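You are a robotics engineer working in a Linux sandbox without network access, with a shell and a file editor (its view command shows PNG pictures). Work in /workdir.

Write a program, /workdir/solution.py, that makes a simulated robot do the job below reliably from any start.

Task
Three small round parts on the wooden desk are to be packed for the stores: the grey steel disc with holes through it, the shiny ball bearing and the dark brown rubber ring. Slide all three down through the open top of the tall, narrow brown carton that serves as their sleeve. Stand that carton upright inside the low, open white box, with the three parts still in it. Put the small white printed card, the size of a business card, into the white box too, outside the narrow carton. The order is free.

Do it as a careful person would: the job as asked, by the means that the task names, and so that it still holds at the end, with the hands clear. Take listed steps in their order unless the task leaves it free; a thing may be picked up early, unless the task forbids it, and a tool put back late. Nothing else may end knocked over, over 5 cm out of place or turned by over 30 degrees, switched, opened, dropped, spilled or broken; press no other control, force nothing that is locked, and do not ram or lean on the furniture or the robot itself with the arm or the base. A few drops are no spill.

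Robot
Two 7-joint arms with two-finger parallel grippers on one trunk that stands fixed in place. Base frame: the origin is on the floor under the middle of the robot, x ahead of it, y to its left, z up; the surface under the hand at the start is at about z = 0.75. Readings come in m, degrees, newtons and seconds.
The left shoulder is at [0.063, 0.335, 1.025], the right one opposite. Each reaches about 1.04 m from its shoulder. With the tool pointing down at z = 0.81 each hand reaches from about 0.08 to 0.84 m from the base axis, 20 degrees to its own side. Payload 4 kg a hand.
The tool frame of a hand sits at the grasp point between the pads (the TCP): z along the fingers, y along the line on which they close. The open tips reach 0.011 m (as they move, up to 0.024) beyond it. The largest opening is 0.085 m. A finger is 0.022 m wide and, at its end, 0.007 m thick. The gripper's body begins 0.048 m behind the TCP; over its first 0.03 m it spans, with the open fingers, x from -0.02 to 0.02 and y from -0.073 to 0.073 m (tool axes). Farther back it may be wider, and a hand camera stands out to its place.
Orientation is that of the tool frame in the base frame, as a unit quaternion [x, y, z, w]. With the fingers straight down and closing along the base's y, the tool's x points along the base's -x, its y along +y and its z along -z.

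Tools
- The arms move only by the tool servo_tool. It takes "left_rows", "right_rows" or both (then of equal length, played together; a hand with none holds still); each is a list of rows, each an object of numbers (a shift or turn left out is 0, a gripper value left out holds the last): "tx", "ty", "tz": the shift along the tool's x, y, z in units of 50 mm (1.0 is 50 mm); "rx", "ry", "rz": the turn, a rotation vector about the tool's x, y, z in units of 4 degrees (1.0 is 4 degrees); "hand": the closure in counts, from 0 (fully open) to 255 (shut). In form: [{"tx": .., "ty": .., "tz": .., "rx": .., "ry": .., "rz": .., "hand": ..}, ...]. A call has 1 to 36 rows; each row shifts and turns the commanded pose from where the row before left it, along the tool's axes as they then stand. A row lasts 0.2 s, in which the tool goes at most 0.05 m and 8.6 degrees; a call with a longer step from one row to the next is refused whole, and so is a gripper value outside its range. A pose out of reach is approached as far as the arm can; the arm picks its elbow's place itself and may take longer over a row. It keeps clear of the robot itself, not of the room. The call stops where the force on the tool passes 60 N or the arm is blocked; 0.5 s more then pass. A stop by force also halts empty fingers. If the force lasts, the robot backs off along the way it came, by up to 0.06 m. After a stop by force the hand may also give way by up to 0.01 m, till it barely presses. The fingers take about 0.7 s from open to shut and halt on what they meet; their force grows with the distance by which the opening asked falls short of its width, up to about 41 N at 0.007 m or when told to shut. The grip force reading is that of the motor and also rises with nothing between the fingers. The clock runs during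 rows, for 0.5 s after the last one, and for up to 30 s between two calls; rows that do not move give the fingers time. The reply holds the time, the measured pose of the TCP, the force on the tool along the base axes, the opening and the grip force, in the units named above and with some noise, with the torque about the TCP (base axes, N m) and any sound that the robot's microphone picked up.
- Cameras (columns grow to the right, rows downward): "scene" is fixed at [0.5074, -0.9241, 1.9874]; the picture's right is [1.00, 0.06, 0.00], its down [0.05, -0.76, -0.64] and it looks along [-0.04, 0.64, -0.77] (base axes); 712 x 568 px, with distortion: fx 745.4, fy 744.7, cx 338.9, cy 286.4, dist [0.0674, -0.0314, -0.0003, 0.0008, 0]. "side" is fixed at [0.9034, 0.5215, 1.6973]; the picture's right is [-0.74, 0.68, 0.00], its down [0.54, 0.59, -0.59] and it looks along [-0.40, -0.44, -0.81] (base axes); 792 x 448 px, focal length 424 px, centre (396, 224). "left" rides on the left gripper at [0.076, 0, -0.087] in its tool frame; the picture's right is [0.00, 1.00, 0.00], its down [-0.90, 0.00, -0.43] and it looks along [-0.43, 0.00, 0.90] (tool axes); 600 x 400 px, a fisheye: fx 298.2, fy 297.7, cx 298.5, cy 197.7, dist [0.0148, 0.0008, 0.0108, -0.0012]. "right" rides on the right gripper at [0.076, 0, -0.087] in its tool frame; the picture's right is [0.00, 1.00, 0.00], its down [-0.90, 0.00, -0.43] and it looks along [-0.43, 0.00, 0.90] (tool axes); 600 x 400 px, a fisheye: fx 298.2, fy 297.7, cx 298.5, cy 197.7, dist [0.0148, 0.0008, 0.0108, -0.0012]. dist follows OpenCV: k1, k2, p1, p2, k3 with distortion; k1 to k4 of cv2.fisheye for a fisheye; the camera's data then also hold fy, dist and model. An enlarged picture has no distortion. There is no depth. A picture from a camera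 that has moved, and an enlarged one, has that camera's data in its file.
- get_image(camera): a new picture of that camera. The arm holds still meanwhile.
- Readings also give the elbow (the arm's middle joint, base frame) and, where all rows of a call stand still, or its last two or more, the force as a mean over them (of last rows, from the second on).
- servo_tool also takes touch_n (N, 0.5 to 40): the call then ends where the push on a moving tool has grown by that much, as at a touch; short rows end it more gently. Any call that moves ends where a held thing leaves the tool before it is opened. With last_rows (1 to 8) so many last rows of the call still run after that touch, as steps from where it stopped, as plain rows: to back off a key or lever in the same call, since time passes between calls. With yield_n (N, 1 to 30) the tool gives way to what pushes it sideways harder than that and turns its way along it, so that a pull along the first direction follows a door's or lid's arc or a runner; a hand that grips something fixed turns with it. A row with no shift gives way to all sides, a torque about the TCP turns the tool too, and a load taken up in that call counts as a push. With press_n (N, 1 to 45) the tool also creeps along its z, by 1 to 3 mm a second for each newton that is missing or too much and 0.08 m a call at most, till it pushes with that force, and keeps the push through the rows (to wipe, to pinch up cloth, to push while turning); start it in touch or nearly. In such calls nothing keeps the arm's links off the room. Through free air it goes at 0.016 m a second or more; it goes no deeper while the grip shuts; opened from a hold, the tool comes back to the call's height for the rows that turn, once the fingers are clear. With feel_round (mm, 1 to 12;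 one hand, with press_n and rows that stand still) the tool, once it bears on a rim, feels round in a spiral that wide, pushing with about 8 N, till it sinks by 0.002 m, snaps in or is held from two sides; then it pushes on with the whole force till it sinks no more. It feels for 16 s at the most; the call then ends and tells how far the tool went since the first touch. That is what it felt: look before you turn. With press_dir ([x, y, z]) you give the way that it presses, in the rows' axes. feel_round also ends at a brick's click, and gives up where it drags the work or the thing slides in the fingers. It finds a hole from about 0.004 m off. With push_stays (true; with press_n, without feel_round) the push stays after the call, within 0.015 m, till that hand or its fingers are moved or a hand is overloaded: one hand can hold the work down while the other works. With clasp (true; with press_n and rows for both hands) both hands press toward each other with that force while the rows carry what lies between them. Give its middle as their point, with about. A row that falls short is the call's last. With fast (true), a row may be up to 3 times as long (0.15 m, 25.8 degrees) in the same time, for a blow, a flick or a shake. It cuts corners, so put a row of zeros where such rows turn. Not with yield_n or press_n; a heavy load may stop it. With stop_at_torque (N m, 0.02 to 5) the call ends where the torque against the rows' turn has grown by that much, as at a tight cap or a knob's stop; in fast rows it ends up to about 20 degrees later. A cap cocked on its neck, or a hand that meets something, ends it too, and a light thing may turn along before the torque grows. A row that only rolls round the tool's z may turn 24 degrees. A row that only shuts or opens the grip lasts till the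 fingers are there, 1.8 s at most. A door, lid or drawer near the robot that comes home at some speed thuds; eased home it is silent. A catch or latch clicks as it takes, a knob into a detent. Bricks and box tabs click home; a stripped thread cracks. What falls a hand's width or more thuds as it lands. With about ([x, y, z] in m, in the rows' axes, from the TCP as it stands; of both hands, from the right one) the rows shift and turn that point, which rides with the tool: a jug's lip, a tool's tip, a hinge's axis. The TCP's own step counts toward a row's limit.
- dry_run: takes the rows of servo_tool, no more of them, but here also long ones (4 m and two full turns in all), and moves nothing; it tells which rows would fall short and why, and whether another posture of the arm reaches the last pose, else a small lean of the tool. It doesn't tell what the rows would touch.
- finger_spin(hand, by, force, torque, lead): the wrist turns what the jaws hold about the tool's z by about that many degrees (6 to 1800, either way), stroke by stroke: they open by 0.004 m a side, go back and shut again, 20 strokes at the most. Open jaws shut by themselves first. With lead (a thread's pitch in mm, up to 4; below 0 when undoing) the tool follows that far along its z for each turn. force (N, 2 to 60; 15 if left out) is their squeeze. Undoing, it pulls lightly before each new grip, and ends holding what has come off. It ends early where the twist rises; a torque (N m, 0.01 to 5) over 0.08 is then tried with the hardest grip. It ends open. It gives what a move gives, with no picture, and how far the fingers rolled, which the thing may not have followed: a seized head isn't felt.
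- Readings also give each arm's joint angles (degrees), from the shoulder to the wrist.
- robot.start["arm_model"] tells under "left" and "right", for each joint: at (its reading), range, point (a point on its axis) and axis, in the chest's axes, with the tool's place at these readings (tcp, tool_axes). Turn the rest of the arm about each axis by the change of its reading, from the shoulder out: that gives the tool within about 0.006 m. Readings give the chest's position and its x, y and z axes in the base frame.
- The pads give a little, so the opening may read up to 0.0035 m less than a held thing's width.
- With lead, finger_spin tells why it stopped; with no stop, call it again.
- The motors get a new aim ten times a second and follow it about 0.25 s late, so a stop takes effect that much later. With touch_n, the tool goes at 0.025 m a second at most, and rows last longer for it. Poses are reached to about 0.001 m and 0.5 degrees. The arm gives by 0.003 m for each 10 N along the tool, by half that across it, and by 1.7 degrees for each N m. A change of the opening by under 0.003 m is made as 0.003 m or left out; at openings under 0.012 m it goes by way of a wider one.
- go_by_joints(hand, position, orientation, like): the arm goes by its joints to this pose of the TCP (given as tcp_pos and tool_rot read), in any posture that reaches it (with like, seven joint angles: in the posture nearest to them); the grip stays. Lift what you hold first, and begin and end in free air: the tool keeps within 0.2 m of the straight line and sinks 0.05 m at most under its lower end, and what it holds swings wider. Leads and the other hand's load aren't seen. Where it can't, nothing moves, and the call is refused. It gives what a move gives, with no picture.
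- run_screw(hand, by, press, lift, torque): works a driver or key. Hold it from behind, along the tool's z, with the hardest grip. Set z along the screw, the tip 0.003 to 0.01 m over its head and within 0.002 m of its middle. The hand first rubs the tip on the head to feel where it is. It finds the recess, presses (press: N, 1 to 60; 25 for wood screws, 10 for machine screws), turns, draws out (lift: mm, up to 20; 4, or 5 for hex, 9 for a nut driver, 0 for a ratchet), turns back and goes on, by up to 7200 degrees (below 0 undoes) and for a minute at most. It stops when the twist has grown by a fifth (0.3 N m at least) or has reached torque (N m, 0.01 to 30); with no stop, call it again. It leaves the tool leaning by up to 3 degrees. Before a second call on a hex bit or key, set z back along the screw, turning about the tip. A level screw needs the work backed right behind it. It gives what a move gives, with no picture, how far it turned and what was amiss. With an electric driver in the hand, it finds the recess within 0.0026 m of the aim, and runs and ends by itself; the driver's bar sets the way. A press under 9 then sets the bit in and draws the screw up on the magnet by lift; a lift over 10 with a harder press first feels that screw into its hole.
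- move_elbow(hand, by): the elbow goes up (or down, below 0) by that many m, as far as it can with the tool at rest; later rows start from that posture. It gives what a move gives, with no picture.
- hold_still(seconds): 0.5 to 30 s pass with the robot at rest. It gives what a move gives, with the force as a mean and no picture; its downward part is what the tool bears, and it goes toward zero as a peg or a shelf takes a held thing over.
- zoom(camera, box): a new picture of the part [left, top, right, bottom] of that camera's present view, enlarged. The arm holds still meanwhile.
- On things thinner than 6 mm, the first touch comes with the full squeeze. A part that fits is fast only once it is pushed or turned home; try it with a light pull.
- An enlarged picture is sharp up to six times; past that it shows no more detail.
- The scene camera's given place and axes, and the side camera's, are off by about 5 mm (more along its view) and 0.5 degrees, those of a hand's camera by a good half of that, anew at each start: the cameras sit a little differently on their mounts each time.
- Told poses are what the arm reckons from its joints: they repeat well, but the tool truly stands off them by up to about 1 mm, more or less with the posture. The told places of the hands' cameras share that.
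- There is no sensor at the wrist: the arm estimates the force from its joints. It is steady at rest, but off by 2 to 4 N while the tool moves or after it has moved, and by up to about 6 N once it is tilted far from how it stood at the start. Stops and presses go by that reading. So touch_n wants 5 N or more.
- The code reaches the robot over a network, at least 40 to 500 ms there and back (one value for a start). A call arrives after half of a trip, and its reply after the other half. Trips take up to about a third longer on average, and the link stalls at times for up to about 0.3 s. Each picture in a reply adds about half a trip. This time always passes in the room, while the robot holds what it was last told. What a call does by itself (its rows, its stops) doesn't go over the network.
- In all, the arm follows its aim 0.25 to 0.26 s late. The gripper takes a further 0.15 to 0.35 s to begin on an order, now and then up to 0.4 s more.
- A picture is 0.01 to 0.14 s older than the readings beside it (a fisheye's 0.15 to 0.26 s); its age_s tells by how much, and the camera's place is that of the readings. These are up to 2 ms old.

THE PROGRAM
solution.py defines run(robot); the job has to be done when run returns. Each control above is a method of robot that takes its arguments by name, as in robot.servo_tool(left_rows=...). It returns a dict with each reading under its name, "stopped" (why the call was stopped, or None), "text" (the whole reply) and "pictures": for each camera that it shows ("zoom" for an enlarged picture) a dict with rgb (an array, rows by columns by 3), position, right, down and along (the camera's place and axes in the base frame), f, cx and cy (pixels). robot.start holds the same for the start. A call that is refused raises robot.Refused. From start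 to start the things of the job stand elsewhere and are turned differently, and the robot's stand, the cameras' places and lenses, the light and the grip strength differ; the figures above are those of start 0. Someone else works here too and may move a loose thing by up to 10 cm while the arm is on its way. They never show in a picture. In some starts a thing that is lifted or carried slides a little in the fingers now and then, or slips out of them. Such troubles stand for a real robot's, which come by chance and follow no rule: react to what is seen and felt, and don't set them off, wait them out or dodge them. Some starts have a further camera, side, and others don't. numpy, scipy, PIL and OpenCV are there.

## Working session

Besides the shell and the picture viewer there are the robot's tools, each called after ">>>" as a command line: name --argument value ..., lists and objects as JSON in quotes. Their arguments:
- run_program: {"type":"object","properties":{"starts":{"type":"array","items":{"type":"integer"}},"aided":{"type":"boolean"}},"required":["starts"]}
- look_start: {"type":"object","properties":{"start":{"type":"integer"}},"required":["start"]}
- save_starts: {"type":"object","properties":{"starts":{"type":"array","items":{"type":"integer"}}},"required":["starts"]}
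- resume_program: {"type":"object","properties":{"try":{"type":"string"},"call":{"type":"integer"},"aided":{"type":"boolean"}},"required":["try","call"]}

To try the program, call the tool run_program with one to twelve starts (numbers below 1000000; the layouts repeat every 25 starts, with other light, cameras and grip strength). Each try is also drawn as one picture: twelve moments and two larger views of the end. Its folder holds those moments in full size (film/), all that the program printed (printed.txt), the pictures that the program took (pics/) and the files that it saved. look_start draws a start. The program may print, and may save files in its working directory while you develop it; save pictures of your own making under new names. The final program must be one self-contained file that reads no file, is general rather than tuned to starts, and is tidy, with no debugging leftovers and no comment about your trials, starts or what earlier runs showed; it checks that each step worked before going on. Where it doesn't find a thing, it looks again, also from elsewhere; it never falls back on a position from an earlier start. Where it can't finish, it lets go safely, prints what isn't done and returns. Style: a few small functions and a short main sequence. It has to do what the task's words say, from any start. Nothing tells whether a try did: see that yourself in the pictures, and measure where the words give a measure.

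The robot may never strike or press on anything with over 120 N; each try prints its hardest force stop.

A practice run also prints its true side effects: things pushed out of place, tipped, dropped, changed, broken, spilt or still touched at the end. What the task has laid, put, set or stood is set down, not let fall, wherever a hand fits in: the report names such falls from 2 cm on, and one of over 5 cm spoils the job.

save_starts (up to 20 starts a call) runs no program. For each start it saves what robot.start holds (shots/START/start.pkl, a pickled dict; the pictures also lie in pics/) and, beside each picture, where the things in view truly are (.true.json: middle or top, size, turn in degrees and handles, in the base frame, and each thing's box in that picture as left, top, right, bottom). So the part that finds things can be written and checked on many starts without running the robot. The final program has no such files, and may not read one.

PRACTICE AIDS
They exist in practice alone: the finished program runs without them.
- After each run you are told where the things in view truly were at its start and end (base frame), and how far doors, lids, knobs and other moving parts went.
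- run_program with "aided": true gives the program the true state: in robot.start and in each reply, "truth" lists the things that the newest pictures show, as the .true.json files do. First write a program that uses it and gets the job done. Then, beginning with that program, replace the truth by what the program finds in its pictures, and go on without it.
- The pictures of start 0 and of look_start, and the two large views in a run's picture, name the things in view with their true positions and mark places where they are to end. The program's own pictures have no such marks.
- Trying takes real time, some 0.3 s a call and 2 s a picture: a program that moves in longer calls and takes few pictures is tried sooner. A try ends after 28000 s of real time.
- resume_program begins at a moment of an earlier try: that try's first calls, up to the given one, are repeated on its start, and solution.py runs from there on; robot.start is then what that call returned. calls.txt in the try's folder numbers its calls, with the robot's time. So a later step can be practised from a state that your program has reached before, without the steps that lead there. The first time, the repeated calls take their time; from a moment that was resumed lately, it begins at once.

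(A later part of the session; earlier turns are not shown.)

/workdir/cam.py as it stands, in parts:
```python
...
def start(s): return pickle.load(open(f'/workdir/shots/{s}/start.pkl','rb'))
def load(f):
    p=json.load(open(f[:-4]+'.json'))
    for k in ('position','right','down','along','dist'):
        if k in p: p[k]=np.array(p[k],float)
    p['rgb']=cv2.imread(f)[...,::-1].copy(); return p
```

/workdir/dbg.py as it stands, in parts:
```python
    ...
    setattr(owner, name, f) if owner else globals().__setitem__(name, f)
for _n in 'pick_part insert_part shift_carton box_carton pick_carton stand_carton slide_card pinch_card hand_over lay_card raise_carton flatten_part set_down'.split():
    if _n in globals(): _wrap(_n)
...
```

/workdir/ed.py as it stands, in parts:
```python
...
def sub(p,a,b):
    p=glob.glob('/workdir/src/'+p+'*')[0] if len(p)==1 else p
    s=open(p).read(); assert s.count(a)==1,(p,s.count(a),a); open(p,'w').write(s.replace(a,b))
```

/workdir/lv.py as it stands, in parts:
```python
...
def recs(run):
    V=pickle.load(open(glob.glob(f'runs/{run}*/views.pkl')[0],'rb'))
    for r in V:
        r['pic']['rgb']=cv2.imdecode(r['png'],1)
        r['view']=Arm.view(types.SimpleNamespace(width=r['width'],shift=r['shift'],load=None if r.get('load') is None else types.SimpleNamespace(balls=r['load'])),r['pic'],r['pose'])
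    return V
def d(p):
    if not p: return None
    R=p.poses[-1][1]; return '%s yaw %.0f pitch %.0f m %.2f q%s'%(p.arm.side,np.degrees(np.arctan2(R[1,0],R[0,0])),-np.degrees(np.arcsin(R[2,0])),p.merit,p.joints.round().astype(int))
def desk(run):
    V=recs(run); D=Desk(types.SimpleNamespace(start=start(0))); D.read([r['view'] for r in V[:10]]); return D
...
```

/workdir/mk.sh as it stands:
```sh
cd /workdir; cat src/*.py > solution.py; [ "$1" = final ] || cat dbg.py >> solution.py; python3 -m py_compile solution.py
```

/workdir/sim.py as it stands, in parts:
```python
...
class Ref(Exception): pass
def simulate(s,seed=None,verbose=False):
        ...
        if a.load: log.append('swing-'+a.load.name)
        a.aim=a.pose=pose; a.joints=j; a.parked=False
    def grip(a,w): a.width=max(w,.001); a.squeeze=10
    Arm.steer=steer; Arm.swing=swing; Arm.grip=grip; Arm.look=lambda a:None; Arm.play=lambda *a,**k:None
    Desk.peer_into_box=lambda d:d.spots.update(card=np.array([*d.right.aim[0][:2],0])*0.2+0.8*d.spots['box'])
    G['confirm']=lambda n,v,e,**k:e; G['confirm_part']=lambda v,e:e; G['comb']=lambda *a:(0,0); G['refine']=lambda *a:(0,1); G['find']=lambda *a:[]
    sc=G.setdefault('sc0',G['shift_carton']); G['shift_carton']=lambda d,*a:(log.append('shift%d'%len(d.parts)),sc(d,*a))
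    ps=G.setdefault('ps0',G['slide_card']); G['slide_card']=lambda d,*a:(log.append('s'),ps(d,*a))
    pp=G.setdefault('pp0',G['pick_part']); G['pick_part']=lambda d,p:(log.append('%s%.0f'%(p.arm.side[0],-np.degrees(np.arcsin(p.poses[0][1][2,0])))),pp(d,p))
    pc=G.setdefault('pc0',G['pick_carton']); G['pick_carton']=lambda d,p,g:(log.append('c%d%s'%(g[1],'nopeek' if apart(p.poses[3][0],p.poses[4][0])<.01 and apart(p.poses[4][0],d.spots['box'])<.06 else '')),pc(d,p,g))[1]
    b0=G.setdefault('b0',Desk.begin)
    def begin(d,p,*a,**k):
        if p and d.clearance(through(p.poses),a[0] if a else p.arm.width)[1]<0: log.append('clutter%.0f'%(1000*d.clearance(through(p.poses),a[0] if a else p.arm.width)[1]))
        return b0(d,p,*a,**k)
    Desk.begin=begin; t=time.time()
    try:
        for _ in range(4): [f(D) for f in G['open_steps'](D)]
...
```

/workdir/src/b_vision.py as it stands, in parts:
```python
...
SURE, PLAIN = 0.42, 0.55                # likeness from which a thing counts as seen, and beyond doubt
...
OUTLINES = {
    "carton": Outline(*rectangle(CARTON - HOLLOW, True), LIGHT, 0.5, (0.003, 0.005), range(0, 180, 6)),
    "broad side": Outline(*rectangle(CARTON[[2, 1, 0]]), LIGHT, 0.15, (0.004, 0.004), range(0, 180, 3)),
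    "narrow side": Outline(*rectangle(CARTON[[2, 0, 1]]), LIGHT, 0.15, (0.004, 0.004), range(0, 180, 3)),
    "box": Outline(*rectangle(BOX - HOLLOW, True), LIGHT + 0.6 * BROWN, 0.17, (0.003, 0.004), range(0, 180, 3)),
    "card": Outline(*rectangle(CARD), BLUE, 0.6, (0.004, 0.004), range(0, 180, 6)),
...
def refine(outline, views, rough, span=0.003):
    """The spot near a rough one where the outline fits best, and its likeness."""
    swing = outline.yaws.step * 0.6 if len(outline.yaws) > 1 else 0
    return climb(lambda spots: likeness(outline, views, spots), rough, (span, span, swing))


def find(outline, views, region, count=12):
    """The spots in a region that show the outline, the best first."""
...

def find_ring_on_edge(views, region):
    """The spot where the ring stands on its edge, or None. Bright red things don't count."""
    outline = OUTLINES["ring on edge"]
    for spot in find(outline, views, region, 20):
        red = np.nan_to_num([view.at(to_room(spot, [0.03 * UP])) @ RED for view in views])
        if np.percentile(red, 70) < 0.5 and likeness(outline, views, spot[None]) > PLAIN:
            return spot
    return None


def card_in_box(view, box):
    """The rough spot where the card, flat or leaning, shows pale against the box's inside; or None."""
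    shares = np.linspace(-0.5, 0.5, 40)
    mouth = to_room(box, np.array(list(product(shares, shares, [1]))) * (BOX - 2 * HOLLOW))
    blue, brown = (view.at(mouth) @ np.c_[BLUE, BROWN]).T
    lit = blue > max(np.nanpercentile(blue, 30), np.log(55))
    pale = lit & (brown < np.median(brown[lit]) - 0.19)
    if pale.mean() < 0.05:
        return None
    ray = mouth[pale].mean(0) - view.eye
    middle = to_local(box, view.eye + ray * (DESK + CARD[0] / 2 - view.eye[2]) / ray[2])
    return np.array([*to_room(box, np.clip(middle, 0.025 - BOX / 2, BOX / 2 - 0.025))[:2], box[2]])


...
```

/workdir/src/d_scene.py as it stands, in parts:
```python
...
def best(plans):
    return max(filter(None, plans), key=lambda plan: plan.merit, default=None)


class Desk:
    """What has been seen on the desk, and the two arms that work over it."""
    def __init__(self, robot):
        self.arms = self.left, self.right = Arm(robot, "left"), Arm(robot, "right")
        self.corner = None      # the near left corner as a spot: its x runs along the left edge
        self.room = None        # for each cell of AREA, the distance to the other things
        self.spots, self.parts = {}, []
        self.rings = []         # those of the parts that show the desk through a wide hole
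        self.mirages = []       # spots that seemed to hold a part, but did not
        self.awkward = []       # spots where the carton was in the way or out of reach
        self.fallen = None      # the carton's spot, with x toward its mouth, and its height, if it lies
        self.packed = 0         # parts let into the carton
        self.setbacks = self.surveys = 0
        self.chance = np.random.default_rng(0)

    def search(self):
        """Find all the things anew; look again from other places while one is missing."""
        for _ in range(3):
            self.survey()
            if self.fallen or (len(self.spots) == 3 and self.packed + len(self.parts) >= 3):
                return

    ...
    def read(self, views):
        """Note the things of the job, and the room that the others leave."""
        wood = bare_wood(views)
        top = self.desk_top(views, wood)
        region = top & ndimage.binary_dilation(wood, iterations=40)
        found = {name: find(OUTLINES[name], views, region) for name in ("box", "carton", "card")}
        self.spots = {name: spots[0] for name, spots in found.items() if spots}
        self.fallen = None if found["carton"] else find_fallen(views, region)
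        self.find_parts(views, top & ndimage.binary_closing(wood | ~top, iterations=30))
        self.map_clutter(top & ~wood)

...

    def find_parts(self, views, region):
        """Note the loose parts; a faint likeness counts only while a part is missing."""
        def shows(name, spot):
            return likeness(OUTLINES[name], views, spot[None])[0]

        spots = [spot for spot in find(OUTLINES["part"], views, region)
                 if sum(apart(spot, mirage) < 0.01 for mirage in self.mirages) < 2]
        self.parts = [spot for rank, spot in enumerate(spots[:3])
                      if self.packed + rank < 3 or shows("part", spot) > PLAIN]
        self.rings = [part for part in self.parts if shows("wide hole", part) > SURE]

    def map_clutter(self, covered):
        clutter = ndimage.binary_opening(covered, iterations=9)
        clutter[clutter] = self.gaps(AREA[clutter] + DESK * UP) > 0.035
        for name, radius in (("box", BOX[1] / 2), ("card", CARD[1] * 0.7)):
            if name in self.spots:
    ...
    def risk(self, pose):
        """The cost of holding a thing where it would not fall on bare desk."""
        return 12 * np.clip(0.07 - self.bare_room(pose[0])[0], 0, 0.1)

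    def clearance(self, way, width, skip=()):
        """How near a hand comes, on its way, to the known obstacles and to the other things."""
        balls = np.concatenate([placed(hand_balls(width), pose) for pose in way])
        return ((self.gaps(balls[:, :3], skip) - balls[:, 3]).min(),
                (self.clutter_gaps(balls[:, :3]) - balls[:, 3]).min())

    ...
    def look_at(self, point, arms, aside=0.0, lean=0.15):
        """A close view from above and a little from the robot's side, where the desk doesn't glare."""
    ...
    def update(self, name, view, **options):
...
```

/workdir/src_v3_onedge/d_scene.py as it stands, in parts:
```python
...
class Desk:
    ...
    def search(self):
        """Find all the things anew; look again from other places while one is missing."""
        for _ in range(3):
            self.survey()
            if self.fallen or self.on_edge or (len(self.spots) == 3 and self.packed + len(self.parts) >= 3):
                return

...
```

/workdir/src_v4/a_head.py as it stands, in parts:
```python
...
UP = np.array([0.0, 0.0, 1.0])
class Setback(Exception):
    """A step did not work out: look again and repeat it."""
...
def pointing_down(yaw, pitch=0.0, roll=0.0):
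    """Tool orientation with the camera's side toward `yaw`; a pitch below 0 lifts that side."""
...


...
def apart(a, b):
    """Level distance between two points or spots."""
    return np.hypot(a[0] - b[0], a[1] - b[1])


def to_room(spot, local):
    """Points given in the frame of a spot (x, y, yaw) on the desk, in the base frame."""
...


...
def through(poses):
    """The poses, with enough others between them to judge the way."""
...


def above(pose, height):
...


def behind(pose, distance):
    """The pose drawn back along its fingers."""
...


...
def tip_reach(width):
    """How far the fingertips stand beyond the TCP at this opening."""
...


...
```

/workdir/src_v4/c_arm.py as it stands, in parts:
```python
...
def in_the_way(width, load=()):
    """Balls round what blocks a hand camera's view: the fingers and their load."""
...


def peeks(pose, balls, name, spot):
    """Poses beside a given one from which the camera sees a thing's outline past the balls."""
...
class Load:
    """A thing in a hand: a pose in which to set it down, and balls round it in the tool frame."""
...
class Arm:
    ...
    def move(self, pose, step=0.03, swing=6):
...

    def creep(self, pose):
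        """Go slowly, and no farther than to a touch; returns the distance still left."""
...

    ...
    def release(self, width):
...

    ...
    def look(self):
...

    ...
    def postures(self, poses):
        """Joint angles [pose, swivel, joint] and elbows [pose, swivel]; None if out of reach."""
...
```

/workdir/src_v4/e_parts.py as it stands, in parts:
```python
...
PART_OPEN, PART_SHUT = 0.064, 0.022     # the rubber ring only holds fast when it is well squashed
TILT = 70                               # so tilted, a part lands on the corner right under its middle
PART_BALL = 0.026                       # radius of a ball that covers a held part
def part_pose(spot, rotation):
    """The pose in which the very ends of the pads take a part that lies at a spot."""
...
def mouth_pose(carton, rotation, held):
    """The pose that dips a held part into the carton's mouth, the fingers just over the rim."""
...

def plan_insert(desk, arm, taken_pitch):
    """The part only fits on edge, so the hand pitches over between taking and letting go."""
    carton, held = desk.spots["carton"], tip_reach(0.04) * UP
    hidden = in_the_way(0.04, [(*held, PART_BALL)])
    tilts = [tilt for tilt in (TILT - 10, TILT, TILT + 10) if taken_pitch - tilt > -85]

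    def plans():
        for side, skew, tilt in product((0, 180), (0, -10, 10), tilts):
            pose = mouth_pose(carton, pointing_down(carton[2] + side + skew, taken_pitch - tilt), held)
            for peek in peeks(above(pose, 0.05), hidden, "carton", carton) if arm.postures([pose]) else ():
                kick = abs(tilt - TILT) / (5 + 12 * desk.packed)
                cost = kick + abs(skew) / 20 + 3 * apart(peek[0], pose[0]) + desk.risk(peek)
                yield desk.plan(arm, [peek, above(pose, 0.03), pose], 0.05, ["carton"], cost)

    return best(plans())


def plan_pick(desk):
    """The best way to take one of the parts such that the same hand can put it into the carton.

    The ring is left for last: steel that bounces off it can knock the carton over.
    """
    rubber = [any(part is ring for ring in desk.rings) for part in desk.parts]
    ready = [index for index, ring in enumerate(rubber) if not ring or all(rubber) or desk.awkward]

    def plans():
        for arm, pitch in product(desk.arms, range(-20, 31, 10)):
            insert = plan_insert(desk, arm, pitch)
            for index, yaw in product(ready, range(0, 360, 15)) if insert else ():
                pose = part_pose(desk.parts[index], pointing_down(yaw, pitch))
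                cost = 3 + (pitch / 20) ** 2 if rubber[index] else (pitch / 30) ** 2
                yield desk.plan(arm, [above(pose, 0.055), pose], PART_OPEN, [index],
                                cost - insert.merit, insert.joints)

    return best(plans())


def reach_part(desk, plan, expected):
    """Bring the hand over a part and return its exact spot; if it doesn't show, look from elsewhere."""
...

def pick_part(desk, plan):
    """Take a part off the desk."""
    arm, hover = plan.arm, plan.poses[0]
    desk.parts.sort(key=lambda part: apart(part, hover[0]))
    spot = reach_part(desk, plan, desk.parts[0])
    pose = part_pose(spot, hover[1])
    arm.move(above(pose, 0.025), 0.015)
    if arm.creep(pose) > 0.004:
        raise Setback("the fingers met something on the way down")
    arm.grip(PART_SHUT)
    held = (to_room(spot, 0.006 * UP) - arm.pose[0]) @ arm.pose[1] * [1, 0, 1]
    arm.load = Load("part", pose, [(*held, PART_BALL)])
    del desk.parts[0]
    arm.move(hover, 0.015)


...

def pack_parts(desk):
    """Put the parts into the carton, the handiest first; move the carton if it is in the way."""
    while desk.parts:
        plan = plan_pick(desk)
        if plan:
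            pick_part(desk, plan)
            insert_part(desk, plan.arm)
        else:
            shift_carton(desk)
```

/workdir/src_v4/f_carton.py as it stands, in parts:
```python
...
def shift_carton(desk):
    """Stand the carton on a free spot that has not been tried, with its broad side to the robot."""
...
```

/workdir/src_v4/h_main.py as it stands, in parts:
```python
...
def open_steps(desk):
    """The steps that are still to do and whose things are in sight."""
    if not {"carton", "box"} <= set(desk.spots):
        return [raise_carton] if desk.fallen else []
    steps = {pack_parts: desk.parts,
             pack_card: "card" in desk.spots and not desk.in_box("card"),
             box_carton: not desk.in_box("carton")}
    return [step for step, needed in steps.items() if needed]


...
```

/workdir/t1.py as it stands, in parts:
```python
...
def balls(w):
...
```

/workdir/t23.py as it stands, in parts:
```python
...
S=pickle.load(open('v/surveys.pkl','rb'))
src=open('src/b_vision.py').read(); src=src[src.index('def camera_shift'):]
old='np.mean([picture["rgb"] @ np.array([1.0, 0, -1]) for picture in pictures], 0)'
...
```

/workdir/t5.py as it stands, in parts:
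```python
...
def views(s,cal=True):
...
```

```bash
cd /workdir && python3 - <<'E'
from ed import sub
s=open('src/b_vision.py').read()
a=s.index('def find_ring_on_edge'); b=s.index('def card_in_box'); open('src/b_vision.py','w').write(s[:a]+s[b:])
sub('d','''        self.mirages = [] ''','''        self.on_edge = []       # the ring's spot, if it has rolled and stands on its edge
        self.mirages = [] ''')
sub('d','if self.fallen or (','if self.fallen or self.on_edge or (')
sub('d','''self.find_parts(views, top & ndimage.binary_closing(wood | ~top, iterations=30))''','''self.find_parts(views, top, wood)''')
sub('d','''def find_parts(self, views, region):''','''def find_parts(self, views, top, wood):''')
sub('d','''        spots = [spot for spot in find(OUTLINES["part"], views, region)
''','''        region = top & ndimage.binary_closing(wood | ~top, iterations=30)
        spots = [spot for spot in find(OUTLINES["part"], views, region)
''')
sub('d','''if shows("wide hole", part) > SURE]
''','''if shows("wide hole", part) > SURE]
        self.on_edge = []
        if self.packed + len(self.parts) < 3 and not self.rings:
            spots = find(OUTLINES["ring on edge"], views, ndimage.uniform_filter(1.0 * wood, 35) > 0.75)
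            self.on_edge = [spot for spot in spots[:1] if shows("ring on edge", spot) > PLAIN]
''')
s=open('src/e_parts.py').read()
a=s.index('def plan_insert'); b=s.index('def plan_pick')
s=s[:a]+'''def tilted(desk, taken_pitch):
    """A flat part only fits on edge: (yaw, pitch, cost) for the hand to pitch over to."""
    return [(yaw, taken_pitch - tilt, abs(tilt - TILT) / (5 + 12 * desk.packed))
            for yaw in (0, 180) for tilt in (TILT - 10, TILT, TILT + 10) if taken_pitch - tilt > -85]


def plan_insert(desk, arm, attitudes):
    """The best way to look at the carton and dip a part into it, in one of the hand's attitudes."""
    carton, held = desk.spots["carton"], tip_reach(0.04) * UP
    hidden = in_the_way(0.04, [(*held, PART_BALL)])

    def plans():
        for (yaw, pitch, cost), skew in product(attitudes, (0, -10, 10)):
            pose = mouth_pose(carton, pointing_down(carton[2] + yaw + skew, pitch), held)
            for peek in peeks(above(pose, 0.05), hidden, "carton", carton) if arm.postures([pose]) else ():
                yield desk.plan(arm, [peek, above(pose, 0.03), pose], 0.05, ["carton"],
                                cost + abs(skew) / 20 + 3 * apart(peek[0], pose[0]) + desk.risk(peek))

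    return best(plans())


'''+s[b:]
a=s.index('def pick_part'); b=s.index('def pack_parts')
s=s[:a]+'''def take_part(arm, pose, middle, width):
    """Come down round a part, shut the fingers to a width, and lift it."""
    arm.move(above(pose, 0.03), 0.015)
    if arm.creep(pose) > 0.004:
        raise Setback("the fingers met something on the way down")
    arm.grip(width)
    held = (middle - arm.pose[0]) @ arm.pose[1] * [1, 0, 1]
    arm.load = Load("part", pose, [(*held, PART_BALL)])
    arm.move(above(pose, 0.055), 0.015)


def insert_part(desk, arm, attitudes):
    """Hold the part on edge in the carton's mouth and let it slide in."""
    plan = plan_insert(desk, arm, attitudes)
    desk.update("carton", desk.begin(plan).look())
    pose = mouth_pose(desk.spots["carton"], plan.poses[0][1], arm.load.balls[0][:3])
    arm.move(above(pose, 0.03), 0.02)
    if arm.creep(pose) > 0.004:
        arm.move(above(pose, 0.05), 0.01)
        raise Setback("the part did not enter the carton")
    arm.release(0.052)
    desk.packed += 1
    arm.move(above(pose, 0.04), 0.01)
    desk.update("carton", desk.look_at(to_room(desk.spots["carton"], 0.1 * UP), [arm]), radius=0.05)


def pack_part(desk, plan):
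    position, rotation = plan.poses[0]
    desk.parts.sort(key=lambda part: apart(part, position))
    spot = reach_part(desk, plan, desk.parts[0])
    take_part(plan.arm, part_pose(spot, rotation), to_room(spot, 0.006 * UP), PART_SHUT)
    del desk.parts[0]
    insert_part(desk, plan.arm, tilted(desk, -np.degrees(np.arcsin(rotation[2, 0]))))


'''+s[b:].rstrip('\n')+'''


def pack_ring_on_edge(desk):
    """Take the standing ring by its faces; held so, it goes into the carton as it is."""
    def pose(spot, rotation):
        return behind((to_room(spot, 0.02 * UP), rotation), tip_reach(0.01))

    spot, opening = desk.on_edge[0], 0.035
    attitudes = [(yaw, pitch, abs(pitch) / 45) for yaw in (90, 270) for pitch in range(-60, 31, 15)]
    arms = [arm for arm in desk.arms if plan_insert(desk, arm, attitudes)]
    grasps = [pose(spot, pointing_down(spot[2] + yaw, pitch)) for yaw in (0, 180) for pitch in range(-45, 46, 15)]
    plan = best(desk.plan(arm, [above(grasp, 0.06), grasp], opening, cost=abs(grasp[1][2, 0]))
                for arm, grasp in product(arms, grasps))
    if plan is None:
        return shift_carton(desk)
    spot, score = refine(OUTLINES["ring on edge"], [desk.begin(plan, opening).look()], spot)
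    if score < SURE / 2:
        raise Setback("the ring is not where it was expected")
    take_part(plan.arm, pose(spot, plan.poses[1][1]), to_room(spot, 0.02 * UP), 0)
    insert_part(desk, plan.arm, attitudes)


'''
open('src/e_parts.py','w').write(s)
sub('h','''    steps = {pack_parts: desk.parts,
''','''    steps = {pack_parts: desk.parts,
             pack_ring_on_edge: desk.on_edge,
''')
sub('dbg.py',"'pick_part insert_part","'pack_part pack_ring_on_edge insert_part")
s=open('sim.py').read().replace("'pick_part'","'pack_part'"); open('sim.py','w').write(s)
E
cat > t56.py <<'E'
from lv import *
import lv
for run in ('033_start172','039_start4010','039_start4011'):
    A=[r for r in recs(run) if 'survey' in r['stack'] and 'peer_into_box' not in r['stack']]
    D=Desk(types.SimpleNamespace(start=start(0))); D.packed=2; D.read([r['view'] for r in A[10:20]]); print(run,D.on_edge,D.parts)
    def begin(p,*a): print(d(p),D.clearance(through(p.poses),.035)); raise Setback()
    D.begin=begin
    with suppress(Setback): pack_ring_on_edge(D)
for f in sorted(glob.glob('runs/03[357]*/views.pkl'))[::2]:
    A=[r for r in recs(f.split('/')[1]) if 'survey' in r['stack'] and 'peer_into_box' not in r['stack']]
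    D=Desk(types.SimpleNamespace(start=start(0))); D.packed=0; D.read([r['view'] for r in A[-10:]]); print(f[5:18],D.on_edge,D.parts,end=' ')
E
timeout 570 python3 t56.py; cat inj.py | head -40
```

```text
033_start172 [] [array([0.716, 0.052, 0.   ])]

_upd0 = Desk.update; _seen = set()
def _upd(s, name, view, **k):
    for a in s.arms:
        if a.load and a.load.name not in _seen:
            _seen.add(a.load.name); raise Setback('INJ ' + a.load.name)
    return _upd0(s, name, view, **k)
Desk.update = _upd
_tc0 = take_card
def take_card(desk, arm, *a):
    if arm.side == 'right' and 'ho' not in _seen: _seen.add('ho'); raise Setback('INJ handover')
    return _tc0(desk, arm, *a)Traceback (most recent call last):
  File "/workdir/t56.py", line 8, in <module>
    with suppress(Setback): pack_ring_on_edge(D)
                            ~~~~~~~~~~~~~~~~~^^^
  File "<string>", line 969, in pack_ring_on_edge
IndexError: list index out of range
```

```bash
cd /workdir && sed -i 's/D.packed=2/D.packed=1/' t56.py; timeout 570 python3 t56.py; cat > inj3.py <<'E'

# test only: let the ring fall on purpose on its way to the carton, several times; no card or boxing
_ip0 = insert_part; _drops = [0]; _rng = np.random.default_rng(int(_t.time()) % 1000)
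def insert_part(desk, arm, attitudes):
    if arm.width < 0.033 and _drops[0] < 4 and attitudes[0][0] == 0:
        _drops[0] += 1
        plan = plan_insert(desk, arm, attitudes)
        desk.begin(plan); arm.release(0.052); arm.robot.hold_still(seconds=3); raise Setback('INJ drop')
    _ip0(desk, arm, attitudes)
_os0 = open_steps
def open_steps(desk): return [s for s in _os0(desk) if s not in (pack_card, box_carton)]
ROUNDS = 8
E
bash mk.sh; cat inj3.py >> solution.py
```

```text
033_start172 [array([ 0.662,  0.307, 74.156])] [array([0.716, 0.052, 0.   ])]
left yaw -106 pitch -0 m 3.92 q[  3  39   0  37   0 104 103] (np.float64(0.09165566552564364), np.float64(0.14632551187069956))
039_start4010 [array([ 0.794,  0.093, 31.969])] []
left yaw -148 pitch 30 m 3.85 q[ 29  43   0  37  26  85 120] (np.float64(0.08118141787354986), np.float64(0.023844410203711912))
039_start4011 [array([  0.587,  -0.153, 119.719])] []
left yaw -90 pitch -15 m 3.80 q[ 51  36   0  45  11  90 -49] (np.float64(-0.013095768307485222), np.float64(0.13202062038012452))
033_start150/ [] [] 033_start153/ [] [] 033_start156/ [] [] 033_start160/ [] [] 033_start168/ [] [] 033_start2016 [] [] 035_start200/ [] [] 035_start203/ [] [] 035_start209/ [] [] 035_start213/ [] [] 035_start219/ [] [] 035_start222/ [] [] 037_start227/ [] [] 037_start231/ [] [] 037_start233/ [] [] 037_start237/ [] [] 037_start242/ [] [] 037_start248/ [] [] 
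```

>>> run_program --starts '[250,252,254,256,257,258,260,261,262,265,266,274]' --aided true

```text
start 250: the program ran to its end; ended at 68 s after 35 calls; force stops 0; side effects: none; picture: runs/040_start250/film.png
truly, at the start (base frame, m): threading die middle [0.407, 0.264, 0.757], turned -137.0 degrees; narrow carton middle [0.61, 0.223, 0.835], turned -179.0 degrees; ball bearing middle [0.589, -0.038, 0.756], turned -138.0 degrees; oil seal middle [0.465, 0.139, 0.754], turned -143.0 degrees; small white box top [0.611, -0.322, 0.754], turned -116.0 degrees; supplier card middle [0.695, 0.33, 0.75], turned 9.0 degrees; small white box middle [0.611, -0.322, 0.785], turned -116.0 degrees
truly, at the end (base frame, m): threading die middle [0.407, 0.264, 0.757], turned -137.0 degrees; narrow carton middle [0.61, 0.223, 0.835], turned -179.0 degrees; ball bearing middle [0.589, -0.038, 0.756], turned -138.0 degrees; oil seal middle [0.465, 0.139, 0.754], turned -143.0 degrees; small white box top [0.611, -0.322, 0.754], turned -116.0 degrees; supplier card middle [0.695, 0.33, 0.75], turned 9.0 degrees; small white box middle [0.611, -0.322, 0.785], turned -116.0 degrees
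       ~~~~~~~^^^^^^^^^^^^^^^^^^^^^^^^^
TypeError: 'int' object is not iterable

start 252: the program ran to its end; ended at 64 s after 35 calls; force stops 0; side effects: none; picture: runs/040_start252/film.png
truly, at the start (base frame, m): threading die middle [0.57, 0.042, 0.757], turned 99.0 degrees; narrow carton middle [0.494, 0.173, 0.835], turned 85.0 degrees; ball bearing middle [0.48, 0.091, 0.756], turned -72.0 degrees; oil seal middle [0.637, -0.227, 0.754], turned -62.0 degrees; small white box top [0.494, -0.193, 0.754], turned 32.0 degrees; supplier card middle [0.765, 0.22, 0.75], turned 4.0 degrees; small white box middle [0.494, -0.193, 0.785], turned 32.0 degrees
truly, at the end (base frame, m): threading die middle [0.57, 0.042, 0.757], turned 99.0 degrees; narrow carton middle [0.494, 0.173, 0.835], turned 85.0 degrees; ball bearing middle [0.48, 0.091, 0.756], turned -72.0 degrees; oil seal middle [0.637, -0.227, 0.754], turned -62.0 degrees; small white box top [0.494, -0.193, 0.754], turned 32.0 degrees; supplier card middle [0.765, 0.22, 0.75], turned 4.0 degrees; small white box middle [0.494, -0.193, 0.785], turned 32.0 degrees
       ~~~~~~~^^^^^^^^^^^^^^^^^^^^^^^^^
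TypeError: 'int' object is not iterable

start 254: the program ran to its end; ended at 56 s after 35 calls; force stops 0; side effects: none; picture: runs/040_start254/film.png
truly, at the start (base frame, m): threading die middle [0.644, 0.199, 0.757], turned -35.0 degrees; narrow carton middle [0.662, -0.068, 0.835], turned 176.0 degrees; ball bearing middle [0.432, 0.079, 0.756], turned 1.0 degrees; oil seal middle [0.497, -0.111, 0.754], turned -70.0 degrees; small white box top [0.632, -0.331, 0.754], turned 105.0 degrees; supplier card middle [0.725, 0.288, 0.75], turned 11.0 degrees; small white box middle [0.632, -0.331, 0.785], turned 105.0 degrees
truly, at the end (base frame, m): threading die middle [0.644, 0.199, 0.757], turned -35.0 degrees; narrow carton middle [0.662, -0.068, 0.835], turned 176.0 degrees; ball bearing middle [0.432, 0.079, 0.756], turned 1.0 degrees; oil seal middle [0.497, -0.111, 0.754], turned -70.0 degrees; small white box top [0.632, -0.331, 0.754], turned 105.0 degrees; supplier card middle [0.725, 0.288, 0.75], turned 11.0 degrees; small white box middle [0.632, -0.331, 0.785], turned 105.0 degrees
       ~~~~~~~^^^^^^^^^^^^^^^^^^^^^^^^^
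TypeError: 'int' object is not iterable

start 256: the program ran to its end; ended at 51 s after 35 calls; force stops 0; side effects: none; picture: runs/040_start256/film.png
truly, at the start (base frame, m): threading die middle [0.674, -0.001, 0.757], turned 174.0 degrees; narrow carton middle [0.476, 0.035, 0.835], turned 61.0 degrees; ball bearing middle [0.784, -0.104, 0.756], turned 102.0 degrees; oil seal middle [0.553, -0.046, 0.754], turned 160.0 degrees; small white box top [0.565, -0.233, 0.754], turned 161.0 degrees; supplier card middle [0.78, 0.271, 0.75], turned 10.0 degrees; small white box middle [0.565, -0.233, 0.785], turned 161.0 degrees
truly, at the end (base frame, m): threading die middle [0.674, -0.001, 0.757], turned 174.0 degrees; narrow carton middle [0.476, 0.035, 0.835], turned 61.0 degrees; ball bearing middle [0.784, -0.104, 0.756], turned 102.0 degrees; oil seal middle [0.553, -0.046, 0.754], turned 160.0 degrees; small white box top [0.565, -0.233, 0.754], turned 161.0 degrees; supplier card middle [0.78, 0.271, 0.75], turned 10.0 degrees; small white box middle [0.565, -0.233, 0.785], turned 161.0 degrees
       ~~~~~~~^^^^^^^^^^^^^^^^^^^^^^^^^
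TypeError: 'int' object is not iterable

start 257: the program ran to its end; ended at 54 s after 35 calls; force stops 0; side effects: none; picture: runs/040_start257/film.png
truly, at the start (base frame, m): threading die middle [0.432, -0.003, 0.757], turned 96.0 degrees; narrow carton middle [0.704, -0.058, 0.835], turned -83.0 degrees; ball bearing middle [0.511, 0.133, 0.756], turned -21.0 degrees; oil seal middle [0.673, -0.175, 0.754], turned -21.0 degrees; small white box top [0.493, -0.172, 0.754], turned 176.0 degrees; supplier card middle [0.67, 0.304, 0.75], turned 17.0 degrees; small white box middle [0.493, -0.172, 0.785], turned 176.0 degrees
truly, at the end (base frame, m): threading die middle [0.432, -0.003, 0.757], turned 96.0 degrees; narrow carton middle [0.704, -0.058, 0.835], turned -83.0 degrees; ball bearing middle [0.511, 0.133, 0.756], turned -21.0 degrees; oil seal middle [0.673, -0.175, 0.754], turned -21.0 degrees; small white box top [0.493, -0.172, 0.754], turned 176.0 degrees; supplier card middle [0.67, 0.304, 0.75], turned 17.0 degrees; small white box middle [0.493, -0.172, 0.785], turned 176.0 degrees
       ~~~~~~~^^^^^^^^^^^^^^^^^^^^^^^^^
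TypeError: 'int' object is not iterable

start 258: the program ran to its end; ended at 53 s after 35 calls; force stops 0; side effects: none; picture: runs/040_start258/film.png
truly, at the start (base frame, m): threading die middle [0.611, 0.264, 0.757], turned 140.0 degrees; narrow carton middle [0.395, 0.179, 0.835], turned 72.0 degrees; ball bearing middle [0.401, 0.039, 0.756], turned 135.0 degrees; oil seal middle [0.627, 0.143, 0.754], turned 106.0 degrees; small white box top [0.573, -0.053, 0.754], turned -40.0 degrees; supplier card middle [0.677, 0.344, 0.75], turned 16.0 degrees; small white box middle [0.573, -0.053, 0.785], turned -40.0 degrees
truly, at the end (base frame, m): threading die middle [0.611, 0.264, 0.757], turned 140.0 degrees; narrow carton middle [0.395, 0.179, 0.835], turned 72.0 degrees; ball bearing middle [0.401, 0.039, 0.756], turned 135.0 degrees; oil seal middle [0.627, 0.143, 0.754], turned 106.0 degrees; small white box top [0.573, -0.053, 0.754], turned -40.0 degrees; supplier card middle [0.677, 0.344, 0.75], turned 16.0 degrees; small white box middle [0.573, -0.053, 0.785], turned -40.0 degrees
       ~~~~~~~^^^^^^^^^^^^^^^^^^^^^^^^^
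TypeError: 'int' object is not iterable

start 260: the program ran to its end; ended at 58 s after 35 calls; force stops 0; side effects: none; picture: runs/040_start260/film.png
truly, at the start (base frame, m): threading die middle [0.453, -0.075, 0.757], turned -11.0 degrees; narrow carton middle [0.538, -0.038, 0.835], turned -147.0 degrees; ball bearing middle [0.484, -0.202, 0.756], turned -50.0 degrees; oil seal middle [0.764, 0.001, 0.754], turned 138.0 degrees; small white box top [0.77, -0.17, 0.754], turned -151.0 degrees; supplier card middle [0.754, 0.213, 0.75], turned 9.0 degrees; small white box middle [0.77, -0.17, 0.785], turned -151.0 degrees
truly, at the end (base frame, m): threading die middle [0.453, -0.075, 0.757], turned -11.0 degrees; narrow carton middle [0.538, -0.038, 0.835], turned -147.0 degrees; ball bearing middle [0.484, -0.202, 0.756], turned -50.0 degrees; oil seal middle [0.764, 0.001, 0.754], turned 138.0 degrees; small white box top [0.77, -0.17, 0.754], turned -151.0 degrees; supplier card middle [0.754, 0.213, 0.75], turned 9.0 degrees; small white box middle [0.77, -0.17, 0.785], turned -151.0 degrees
       ~~~~~~~^^^^^^^^^^^^^^^^^^^^^^^^^
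TypeError: 'int' object is not iterable

start 261: the program ran to its end; ended at 57 s after 35 calls; force stops 0; side effects: none; picture: runs/040_start261/film.png
truly, at the start (base frame, m): threading die middle [0.478, 0.031, 0.757], turned 156.0 degrees; narrow carton middle [0.492, -0.102, 0.835], turned 93.0 degrees; ball bearing middle [0.623, 0.105, 0.756], turned -33.0 degrees; oil seal middle [0.588, 0.015, 0.754], turned -12.0 degrees; small white box top [0.578, -0.253, 0.754], turned 121.0 degrees; supplier card middle [0.794, 0.168, 0.75], turned 3.0 degrees; small white box middle [0.578, -0.253, 0.785], turned 121.0 degrees
truly, at the end (base frame, m): threading die middle [0.478, 0.031, 0.757], turned 156.0 degrees; narrow carton middle [0.492, -0.102, 0.835], turned 93.0 degrees; ball bearing middle [0.623, 0.105, 0.756], turned -33.0 degrees; oil seal middle [0.588, 0.015, 0.754], turned -12.0 degrees; small white box top [0.578, -0.253, 0.754], turned 121.0 degrees; supplier card middle [0.794, 0.168, 0.75], turned 3.0 degrees; small white box middle [0.578, -0.253, 0.785], turned 121.0 degrees
       ~~~~~~~^^^^^^^^^^^^^^^^^^^^^^^^^
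TypeError: 'int' object is not iterable

start 262: the program ran to its end; ended at 57 s after 35 calls; force stops 0; side effects: none; picture: runs/040_start262/film.png
truly, at the start (base frame, m): threading die middle [0.417, 0.162, 0.757], turned 127.0 degrees; narrow carton middle [0.542, 0.225, 0.835], turned 177.0 degrees; ball bearing middle [0.555, -0.098, 0.756], turned 73.0 degrees; oil seal middle [0.677, -0.04, 0.754], turned -85.0 degrees; small white box top [0.521, -0.26, 0.754], turned -155.0 degrees; supplier card middle [0.707, 0.289, 0.75], turned 8.0 degrees; small white box middle [0.521, -0.26, 0.785], turned -155.0 degrees
truly, at the end (base frame, m): threading die middle [0.417, 0.162, 0.757], turned 127.0 degrees; narrow carton middle [0.542, 0.225, 0.835], turned 177.0 degrees; ball bearing middle [0.555, -0.098, 0.756], turned 73.0 degrees; oil seal middle [0.677, -0.04, 0.754], turned -85.0 degrees; small white box top [0.521, -0.26, 0.754], turned -155.0 degrees; supplier card middle [0.707, 0.289, 0.75], turned 8.0 degrees; small white box middle [0.521, -0.26, 0.785], turned -155.0 degrees
       ~~~~~~~^^^^^^^^^^^^^^^^^^^^^^^^^
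TypeError: 'int' object is not iterable

start 265: the program ran to its end; ended at 63 s after 35 calls; force stops 0; side effects: none; picture: runs/040_start265/film.png
truly, at the start (base frame, m): threading die middle [0.511, 0.153, 0.757], turned 48.0 degrees; narrow carton middle [0.643, 0.068, 0.835], turned -125.0 degrees; ball bearing middle [0.53, 0.017, 0.756], turned 43.0 degrees; oil seal middle [0.674, -0.054, 0.754], turned 43.0 degrees; small white box top [0.535, -0.276, 0.754], turned -2.0 degrees; supplier card middle [0.774, 0.223, 0.75], turned 7.0 degrees; small white box middle [0.535, -0.276, 0.785], turned -2.0 degrees
truly, at the end (base frame, m): threading die middle [0.511, 0.153, 0.757], turned 48.0 degrees; narrow carton middle [0.643, 0.068, 0.835], turned -125.0 degrees; ball bearing middle [0.53, 0.017, 0.756], turned 43.0 degrees; oil seal middle [0.674, -0.054, 0.754], turned 43.0 degrees; small white box top [0.535, -0.276, 0.754], turned -2.0 degrees; supplier card middle [0.774, 0.223, 0.75], turned 7.0 degrees; small white box middle [0.535, -0.276, 0.785], turned -2.0 degrees
       ~~~~~~~^^^^^^^^^^^^^^^^^^^^^^^^^
TypeError: 'int' object is not iterable

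start 266: the program ran to its end; ended at 56 s after 35 calls; force stops 0; side effects: none; picture: runs/040_start266/film.png
truly, at the start (base frame, m): threading die middle [0.471, 0.126, 0.757], turned 40.0 degrees; narrow carton middle [0.633, 0.056, 0.835], turned 76.0 degrees; ball bearing middle [0.56, -0.04, 0.756], turned 164.0 degrees; oil seal middle [0.586, -0.262, 0.754], turned 43.0 degrees; small white box top [0.432, -0.129, 0.754], turned -176.0 degrees; supplier card middle [0.743, 0.236, 0.75], turned 6.0 degrees; small white box middle [0.432, -0.129, 0.785], turned -176.0 degrees
truly, at the end (base frame, m): threading die middle [0.471, 0.126, 0.757], turned 40.0 degrees; narrow carton middle [0.633, 0.056, 0.835], turned 76.0 degrees; ball bearing middle [0.56, -0.04, 0.756], turned 164.0 degrees; oil seal middle [0.586, -0.262, 0.754], turned 43.0 degrees; small white box top [0.432, -0.129, 0.754], turned -176.0 degrees; supplier card middle [0.743, 0.236, 0.75], turned 6.0 degrees; small white box middle [0.432, -0.129, 0.785], turned -176.0 degrees
       ~~~~~~~^^^^^^^^^^^^^^^^^^^^^^^^^
TypeError: 'int' object is not iterable

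start 274: the program ran to its end; ended at 62 s after 35 calls; force stops 0; side effects: none; picture: runs/040_start274/film.png
truly, at the start (base frame, m): threading die middle [0.623, -0.137, 0.757], turned 80.0 degrees; narrow carton middle [0.683, 0.034, 0.835], turned 131.0 degrees; ball bearing middle [0.506, -0.313, 0.756], turned 114.0 degrees; oil seal middle [0.641, -0.056, 0.754], turned 55.0 degrees; small white box top [0.706, -0.282, 0.754], turned -10.0 degrees; supplier card middle [0.764, 0.151, 0.75], turned 4.0 degrees; small white box middle [0.706, -0.282, 0.785], turned -10.0 degrees
truly, at the end (base frame, m): threading die middle [0.623, -0.137, 0.757], turned 80.0 degrees; narrow carton middle [0.683, 0.034, 0.835], turned 131.0 degrees; ball bearing middle [0.506, -0.313, 0.756], turned 114.0 degrees; oil seal middle [0.641, -0.056, 0.754], turned 55.0 degrees; small white box top [0.706, -0.282, 0.754], turned -10.0 degrees; supplier card middle [0.764, 0.151, 0.75], turned 4.0 degrees; small white box middle [0.706, -0.282, 0.785], turned -10.0 degrees
       ~~~~~~~^^^^^^^^^^^^^^^^^^^^^^^^^
TypeError: 'int' object is not iterable
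```

```bash
cd /workdir; ls; cat mk.sh; cat src/e_parts.py
```

```text
__pycache__
base.py
cam.py
dbg.py
e1.py
e2.py
e3.py
e4.py
e5.py
ed.py
fin.py
final_v1.py
final_v2.py
final_v3.py
final_v4.py
inj.py
inj2.py
inj3.py
kin.py
lg.sh
lv.py
miss.py
mk.sh
mont.py
p1.py
pics
runs
shots
sim.py
slides.py
solution.py
src
src_v1
src_v2
src_v3
src_v3_onedge
src_v4
start0
t1.py
t10.py
t11.py
t12.py
t13.py
t14.py
t15.py
t16.py
t17.py
t18.py
t19.py
t2.py
t20.py
t21.py
t22.py
t23.py
t24.py
t25.py
t26.py
t27.py
t28.py
t29.py
t3.py
t30.py
t31.py
t32.py
t33.py
t34.py
t35.py
t36.py
t37.py
t38.py
t39.py
t4.py
t40.py
t41.py
t42.py
t43.py
t44.py
t45.py
t46.py
t47.py
t48.py
t49.py
t5.py
t50.py
t51.py
t52.py
t53.py
t54.py
t55.py
t56.py
t6.py
t7.py
t8.py
t9.py
tab.py
v
x1.py
x2.py
x3.py
x4.py
cd /workdir; cat src/*.py > solution.py; [ "$1" = final ] || cat dbg.py >> solution.py; python3 -m py_compile solution.py
# ---------------------------------------------------------------- the round parts

PART_OPEN, PART_SHUT = 0.064, 0.022     # the rubber ring only holds fast when it is well squashed
TILT = 70                               # so tilted, a part lands on the corner right under its middle
PART_BALL = 0.026                       # radius of a ball that covers a held part


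def part_pose(spot, rotation):
    """The pose in which the very ends of the pads take a part that lies at a spot."""
    pad = rotation @ [-0.014 * rotation[2, 0], 0, tip_reach(0.04)]
    return np.array([*(spot - pad)[:2], DESK + tip_drop(rotation, 0.038)]), rotation


def mouth_pose(carton, rotation, held):
    """The pose that dips a held part into the carton's mouth, the fingers just over the rim."""
    height = DESK + CARTON[2] + 0.006 + tip_drop(rotation, 0.038)
    return np.array([*(carton - rotation @ held)[:2], height]), rotation


def tilted(desk, taken_pitch):
    """A flat part only fits on edge: (yaw, pitch, cost) for the hand to pitch over to."""
    return [(yaw, taken_pitch - tilt, abs(tilt - TILT) / (5 + 12 * desk.packed))
            for yaw in (0, 180) for tilt in (TILT - 10, TILT, TILT + 10) if taken_pitch - tilt > -85]


def plan_insert(desk, arm, attitudes):
    """The best way to look at the carton and dip a part into it, in one of the hand's attitudes."""
    carton, held = desk.spots["carton"], tip_reach(0.04) * UP
    hidden = in_the_way(0.04, [(*held, PART_BALL)])

    def plans():
        for (yaw, pitch, cost), skew in product(attitudes, (0, -10, 10)):
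            pose = mouth_pose(carton, pointing_down(carton[2] + yaw + skew, pitch), held)
            for peek in peeks(above(pose, 0.05), hidden, "carton", carton) if arm.postures([pose]) else ():
                yield desk.plan(arm, [peek, above(pose, 0.03), pose], 0.05, ["carton"],
                                cost + abs(skew) / 20 + 3 * apart(peek[0], pose[0]) + desk.risk(peek))

    return best(plans())


def plan_pick(desk):
    """The best way to take one of the parts such that the same hand can put it into the carton.

    The ring is left for last: steel that bounces off it can knock the carton over.
    """
    rubber = [any(part is ring for ring in desk.rings) for part in desk.parts]
    ready = [index for index, ring in enumerate(rubber) if not ring or all(rubber) or desk.awkward]

    def plans():
        for arm, pitch in product(desk.arms, range(-20, 31, 10)):
            insert = plan_insert(desk, arm, pitch)
            for index, yaw in product(ready, range(0, 360, 15)) if insert else ():
                pose = part_pose(desk.parts[index], pointing_down(yaw, pitch))
                cost = 3 + (pitch / 20) ** 2 if rubber[index] else (pitch / 30) ** 2
                yield desk.plan(arm, [above(pose, 0.055), pose], PART_OPEN, [index],
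                                cost - insert.merit, insert.joints)

    return best(plans())


def reach_part(desk, plan, expected):
    """Bring the hand over a part and return its exact spot; if it doesn't show, look from elsewhere."""
    spot = confirm_part(desk.begin(plan, PART_OPEN).look(), expected)
    if spot is None:
        spot = confirm_part(desk.look_at(to_room(expected, [0, 0, 0]), [plan.arm]), expected)
        if spot is None:
            desk.mirages.append(expected)
            raise Setback("a part is not where it was expected")
        desk.begin(plan, PART_OPEN)
    return spot


def take_part(arm, pose, middle, width):
    """Come down round a part, shut the fingers to a width, and lift it."""
    arm.move(above(pose, 0.03), 0.015)
    if arm.creep(pose) > 0.004:
        raise Setback("the fingers met something on the way down")
    arm.grip(width)
    held = (middle - arm.pose[0]) @ arm.pose[1] * [1, 0, 1]
    arm.load = Load("part", pose, [(*held, PART_BALL)])
    arm.move(above(pose, 0.055), 0.015)


def insert_part(desk, arm, attitudes):
    """Hold the part on edge in the carton's mouth and let it slide in."""
    plan = plan_insert(desk, arm, attitudes)
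    desk.update("carton", desk.begin(plan).look())
    pose = mouth_pose(desk.spots["carton"], plan.poses[0][1], arm.load.balls[0][:3])
    arm.move(above(pose, 0.03), 0.02)
    if arm.creep(pose) > 0.004:
        arm.move(above(pose, 0.05), 0.01)
        raise Setback("the part did not enter the carton")
    arm.release(0.052)
    desk.packed += 1
    arm.move(above(pose, 0.04), 0.01)
    desk.update("carton", desk.look_at(to_room(desk.spots["carton"], 0.1 * UP), [arm]), radius=0.05)


def pack_part(desk, plan):
    position, rotation = plan.poses[0]
    desk.parts.sort(key=lambda part: apart(part, position))
    spot = reach_part(desk, plan, desk.parts[0])
    take_part(plan.arm, part_pose(spot, rotation), to_room(spot, 0.006 * UP), PART_SHUT)
    del desk.parts[0]
    insert_part(desk, plan.arm, tilted(desk, -np.degrees(np.arcsin(rotation[2, 0]))))


def pack_parts(desk):
    """Put the parts into the carton, the handiest first; move the carton if it is in the way."""
    while desk.parts:
        plan = plan_pick(desk)
        if plan:
            pick_part(desk, plan)
            insert_part(desk, plan.arm)
        else:
            shift_carton(desk)


def pack_ring_on_edge(desk):
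    """Take the standing ring by its faces; held so, it goes into the carton as it is."""
    def pose(spot, rotation):
        return behind((to_room(spot, 0.02 * UP), rotation), tip_reach(0.01))

    spot, opening = desk.on_edge[0], 0.035
    attitudes = [(yaw, pitch, abs(pitch) / 45) for yaw in (90, 270) for pitch in range(-60, 31, 15)]
    arms = [arm for arm in desk.arms if plan_insert(desk, arm, attitudes)]
    grasps = [pose(spot, pointing_down(spot[2] + yaw, pitch)) for yaw in (0, 180) for pitch in range(-45, 46, 15)]
    plan = best(desk.plan(arm, [above(grasp, 0.06), grasp], opening, cost=abs(grasp[1][2, 0]))
                for arm, grasp in product(arms, grasps))
    if plan is None:
        return shift_carton(desk)
    spot, score = refine(OUTLINES["ring on edge"], [desk.begin(plan, opening).look()], spot)
    if score < SURE / 2:
        raise Setback("the ring is not where it was expected")
    take_part(plan.arm, pose(spot, plan.poses[1][1]), to_room(spot, 0.02 * UP), 0)
    insert_part(desk, plan.arm, attitudes)
```

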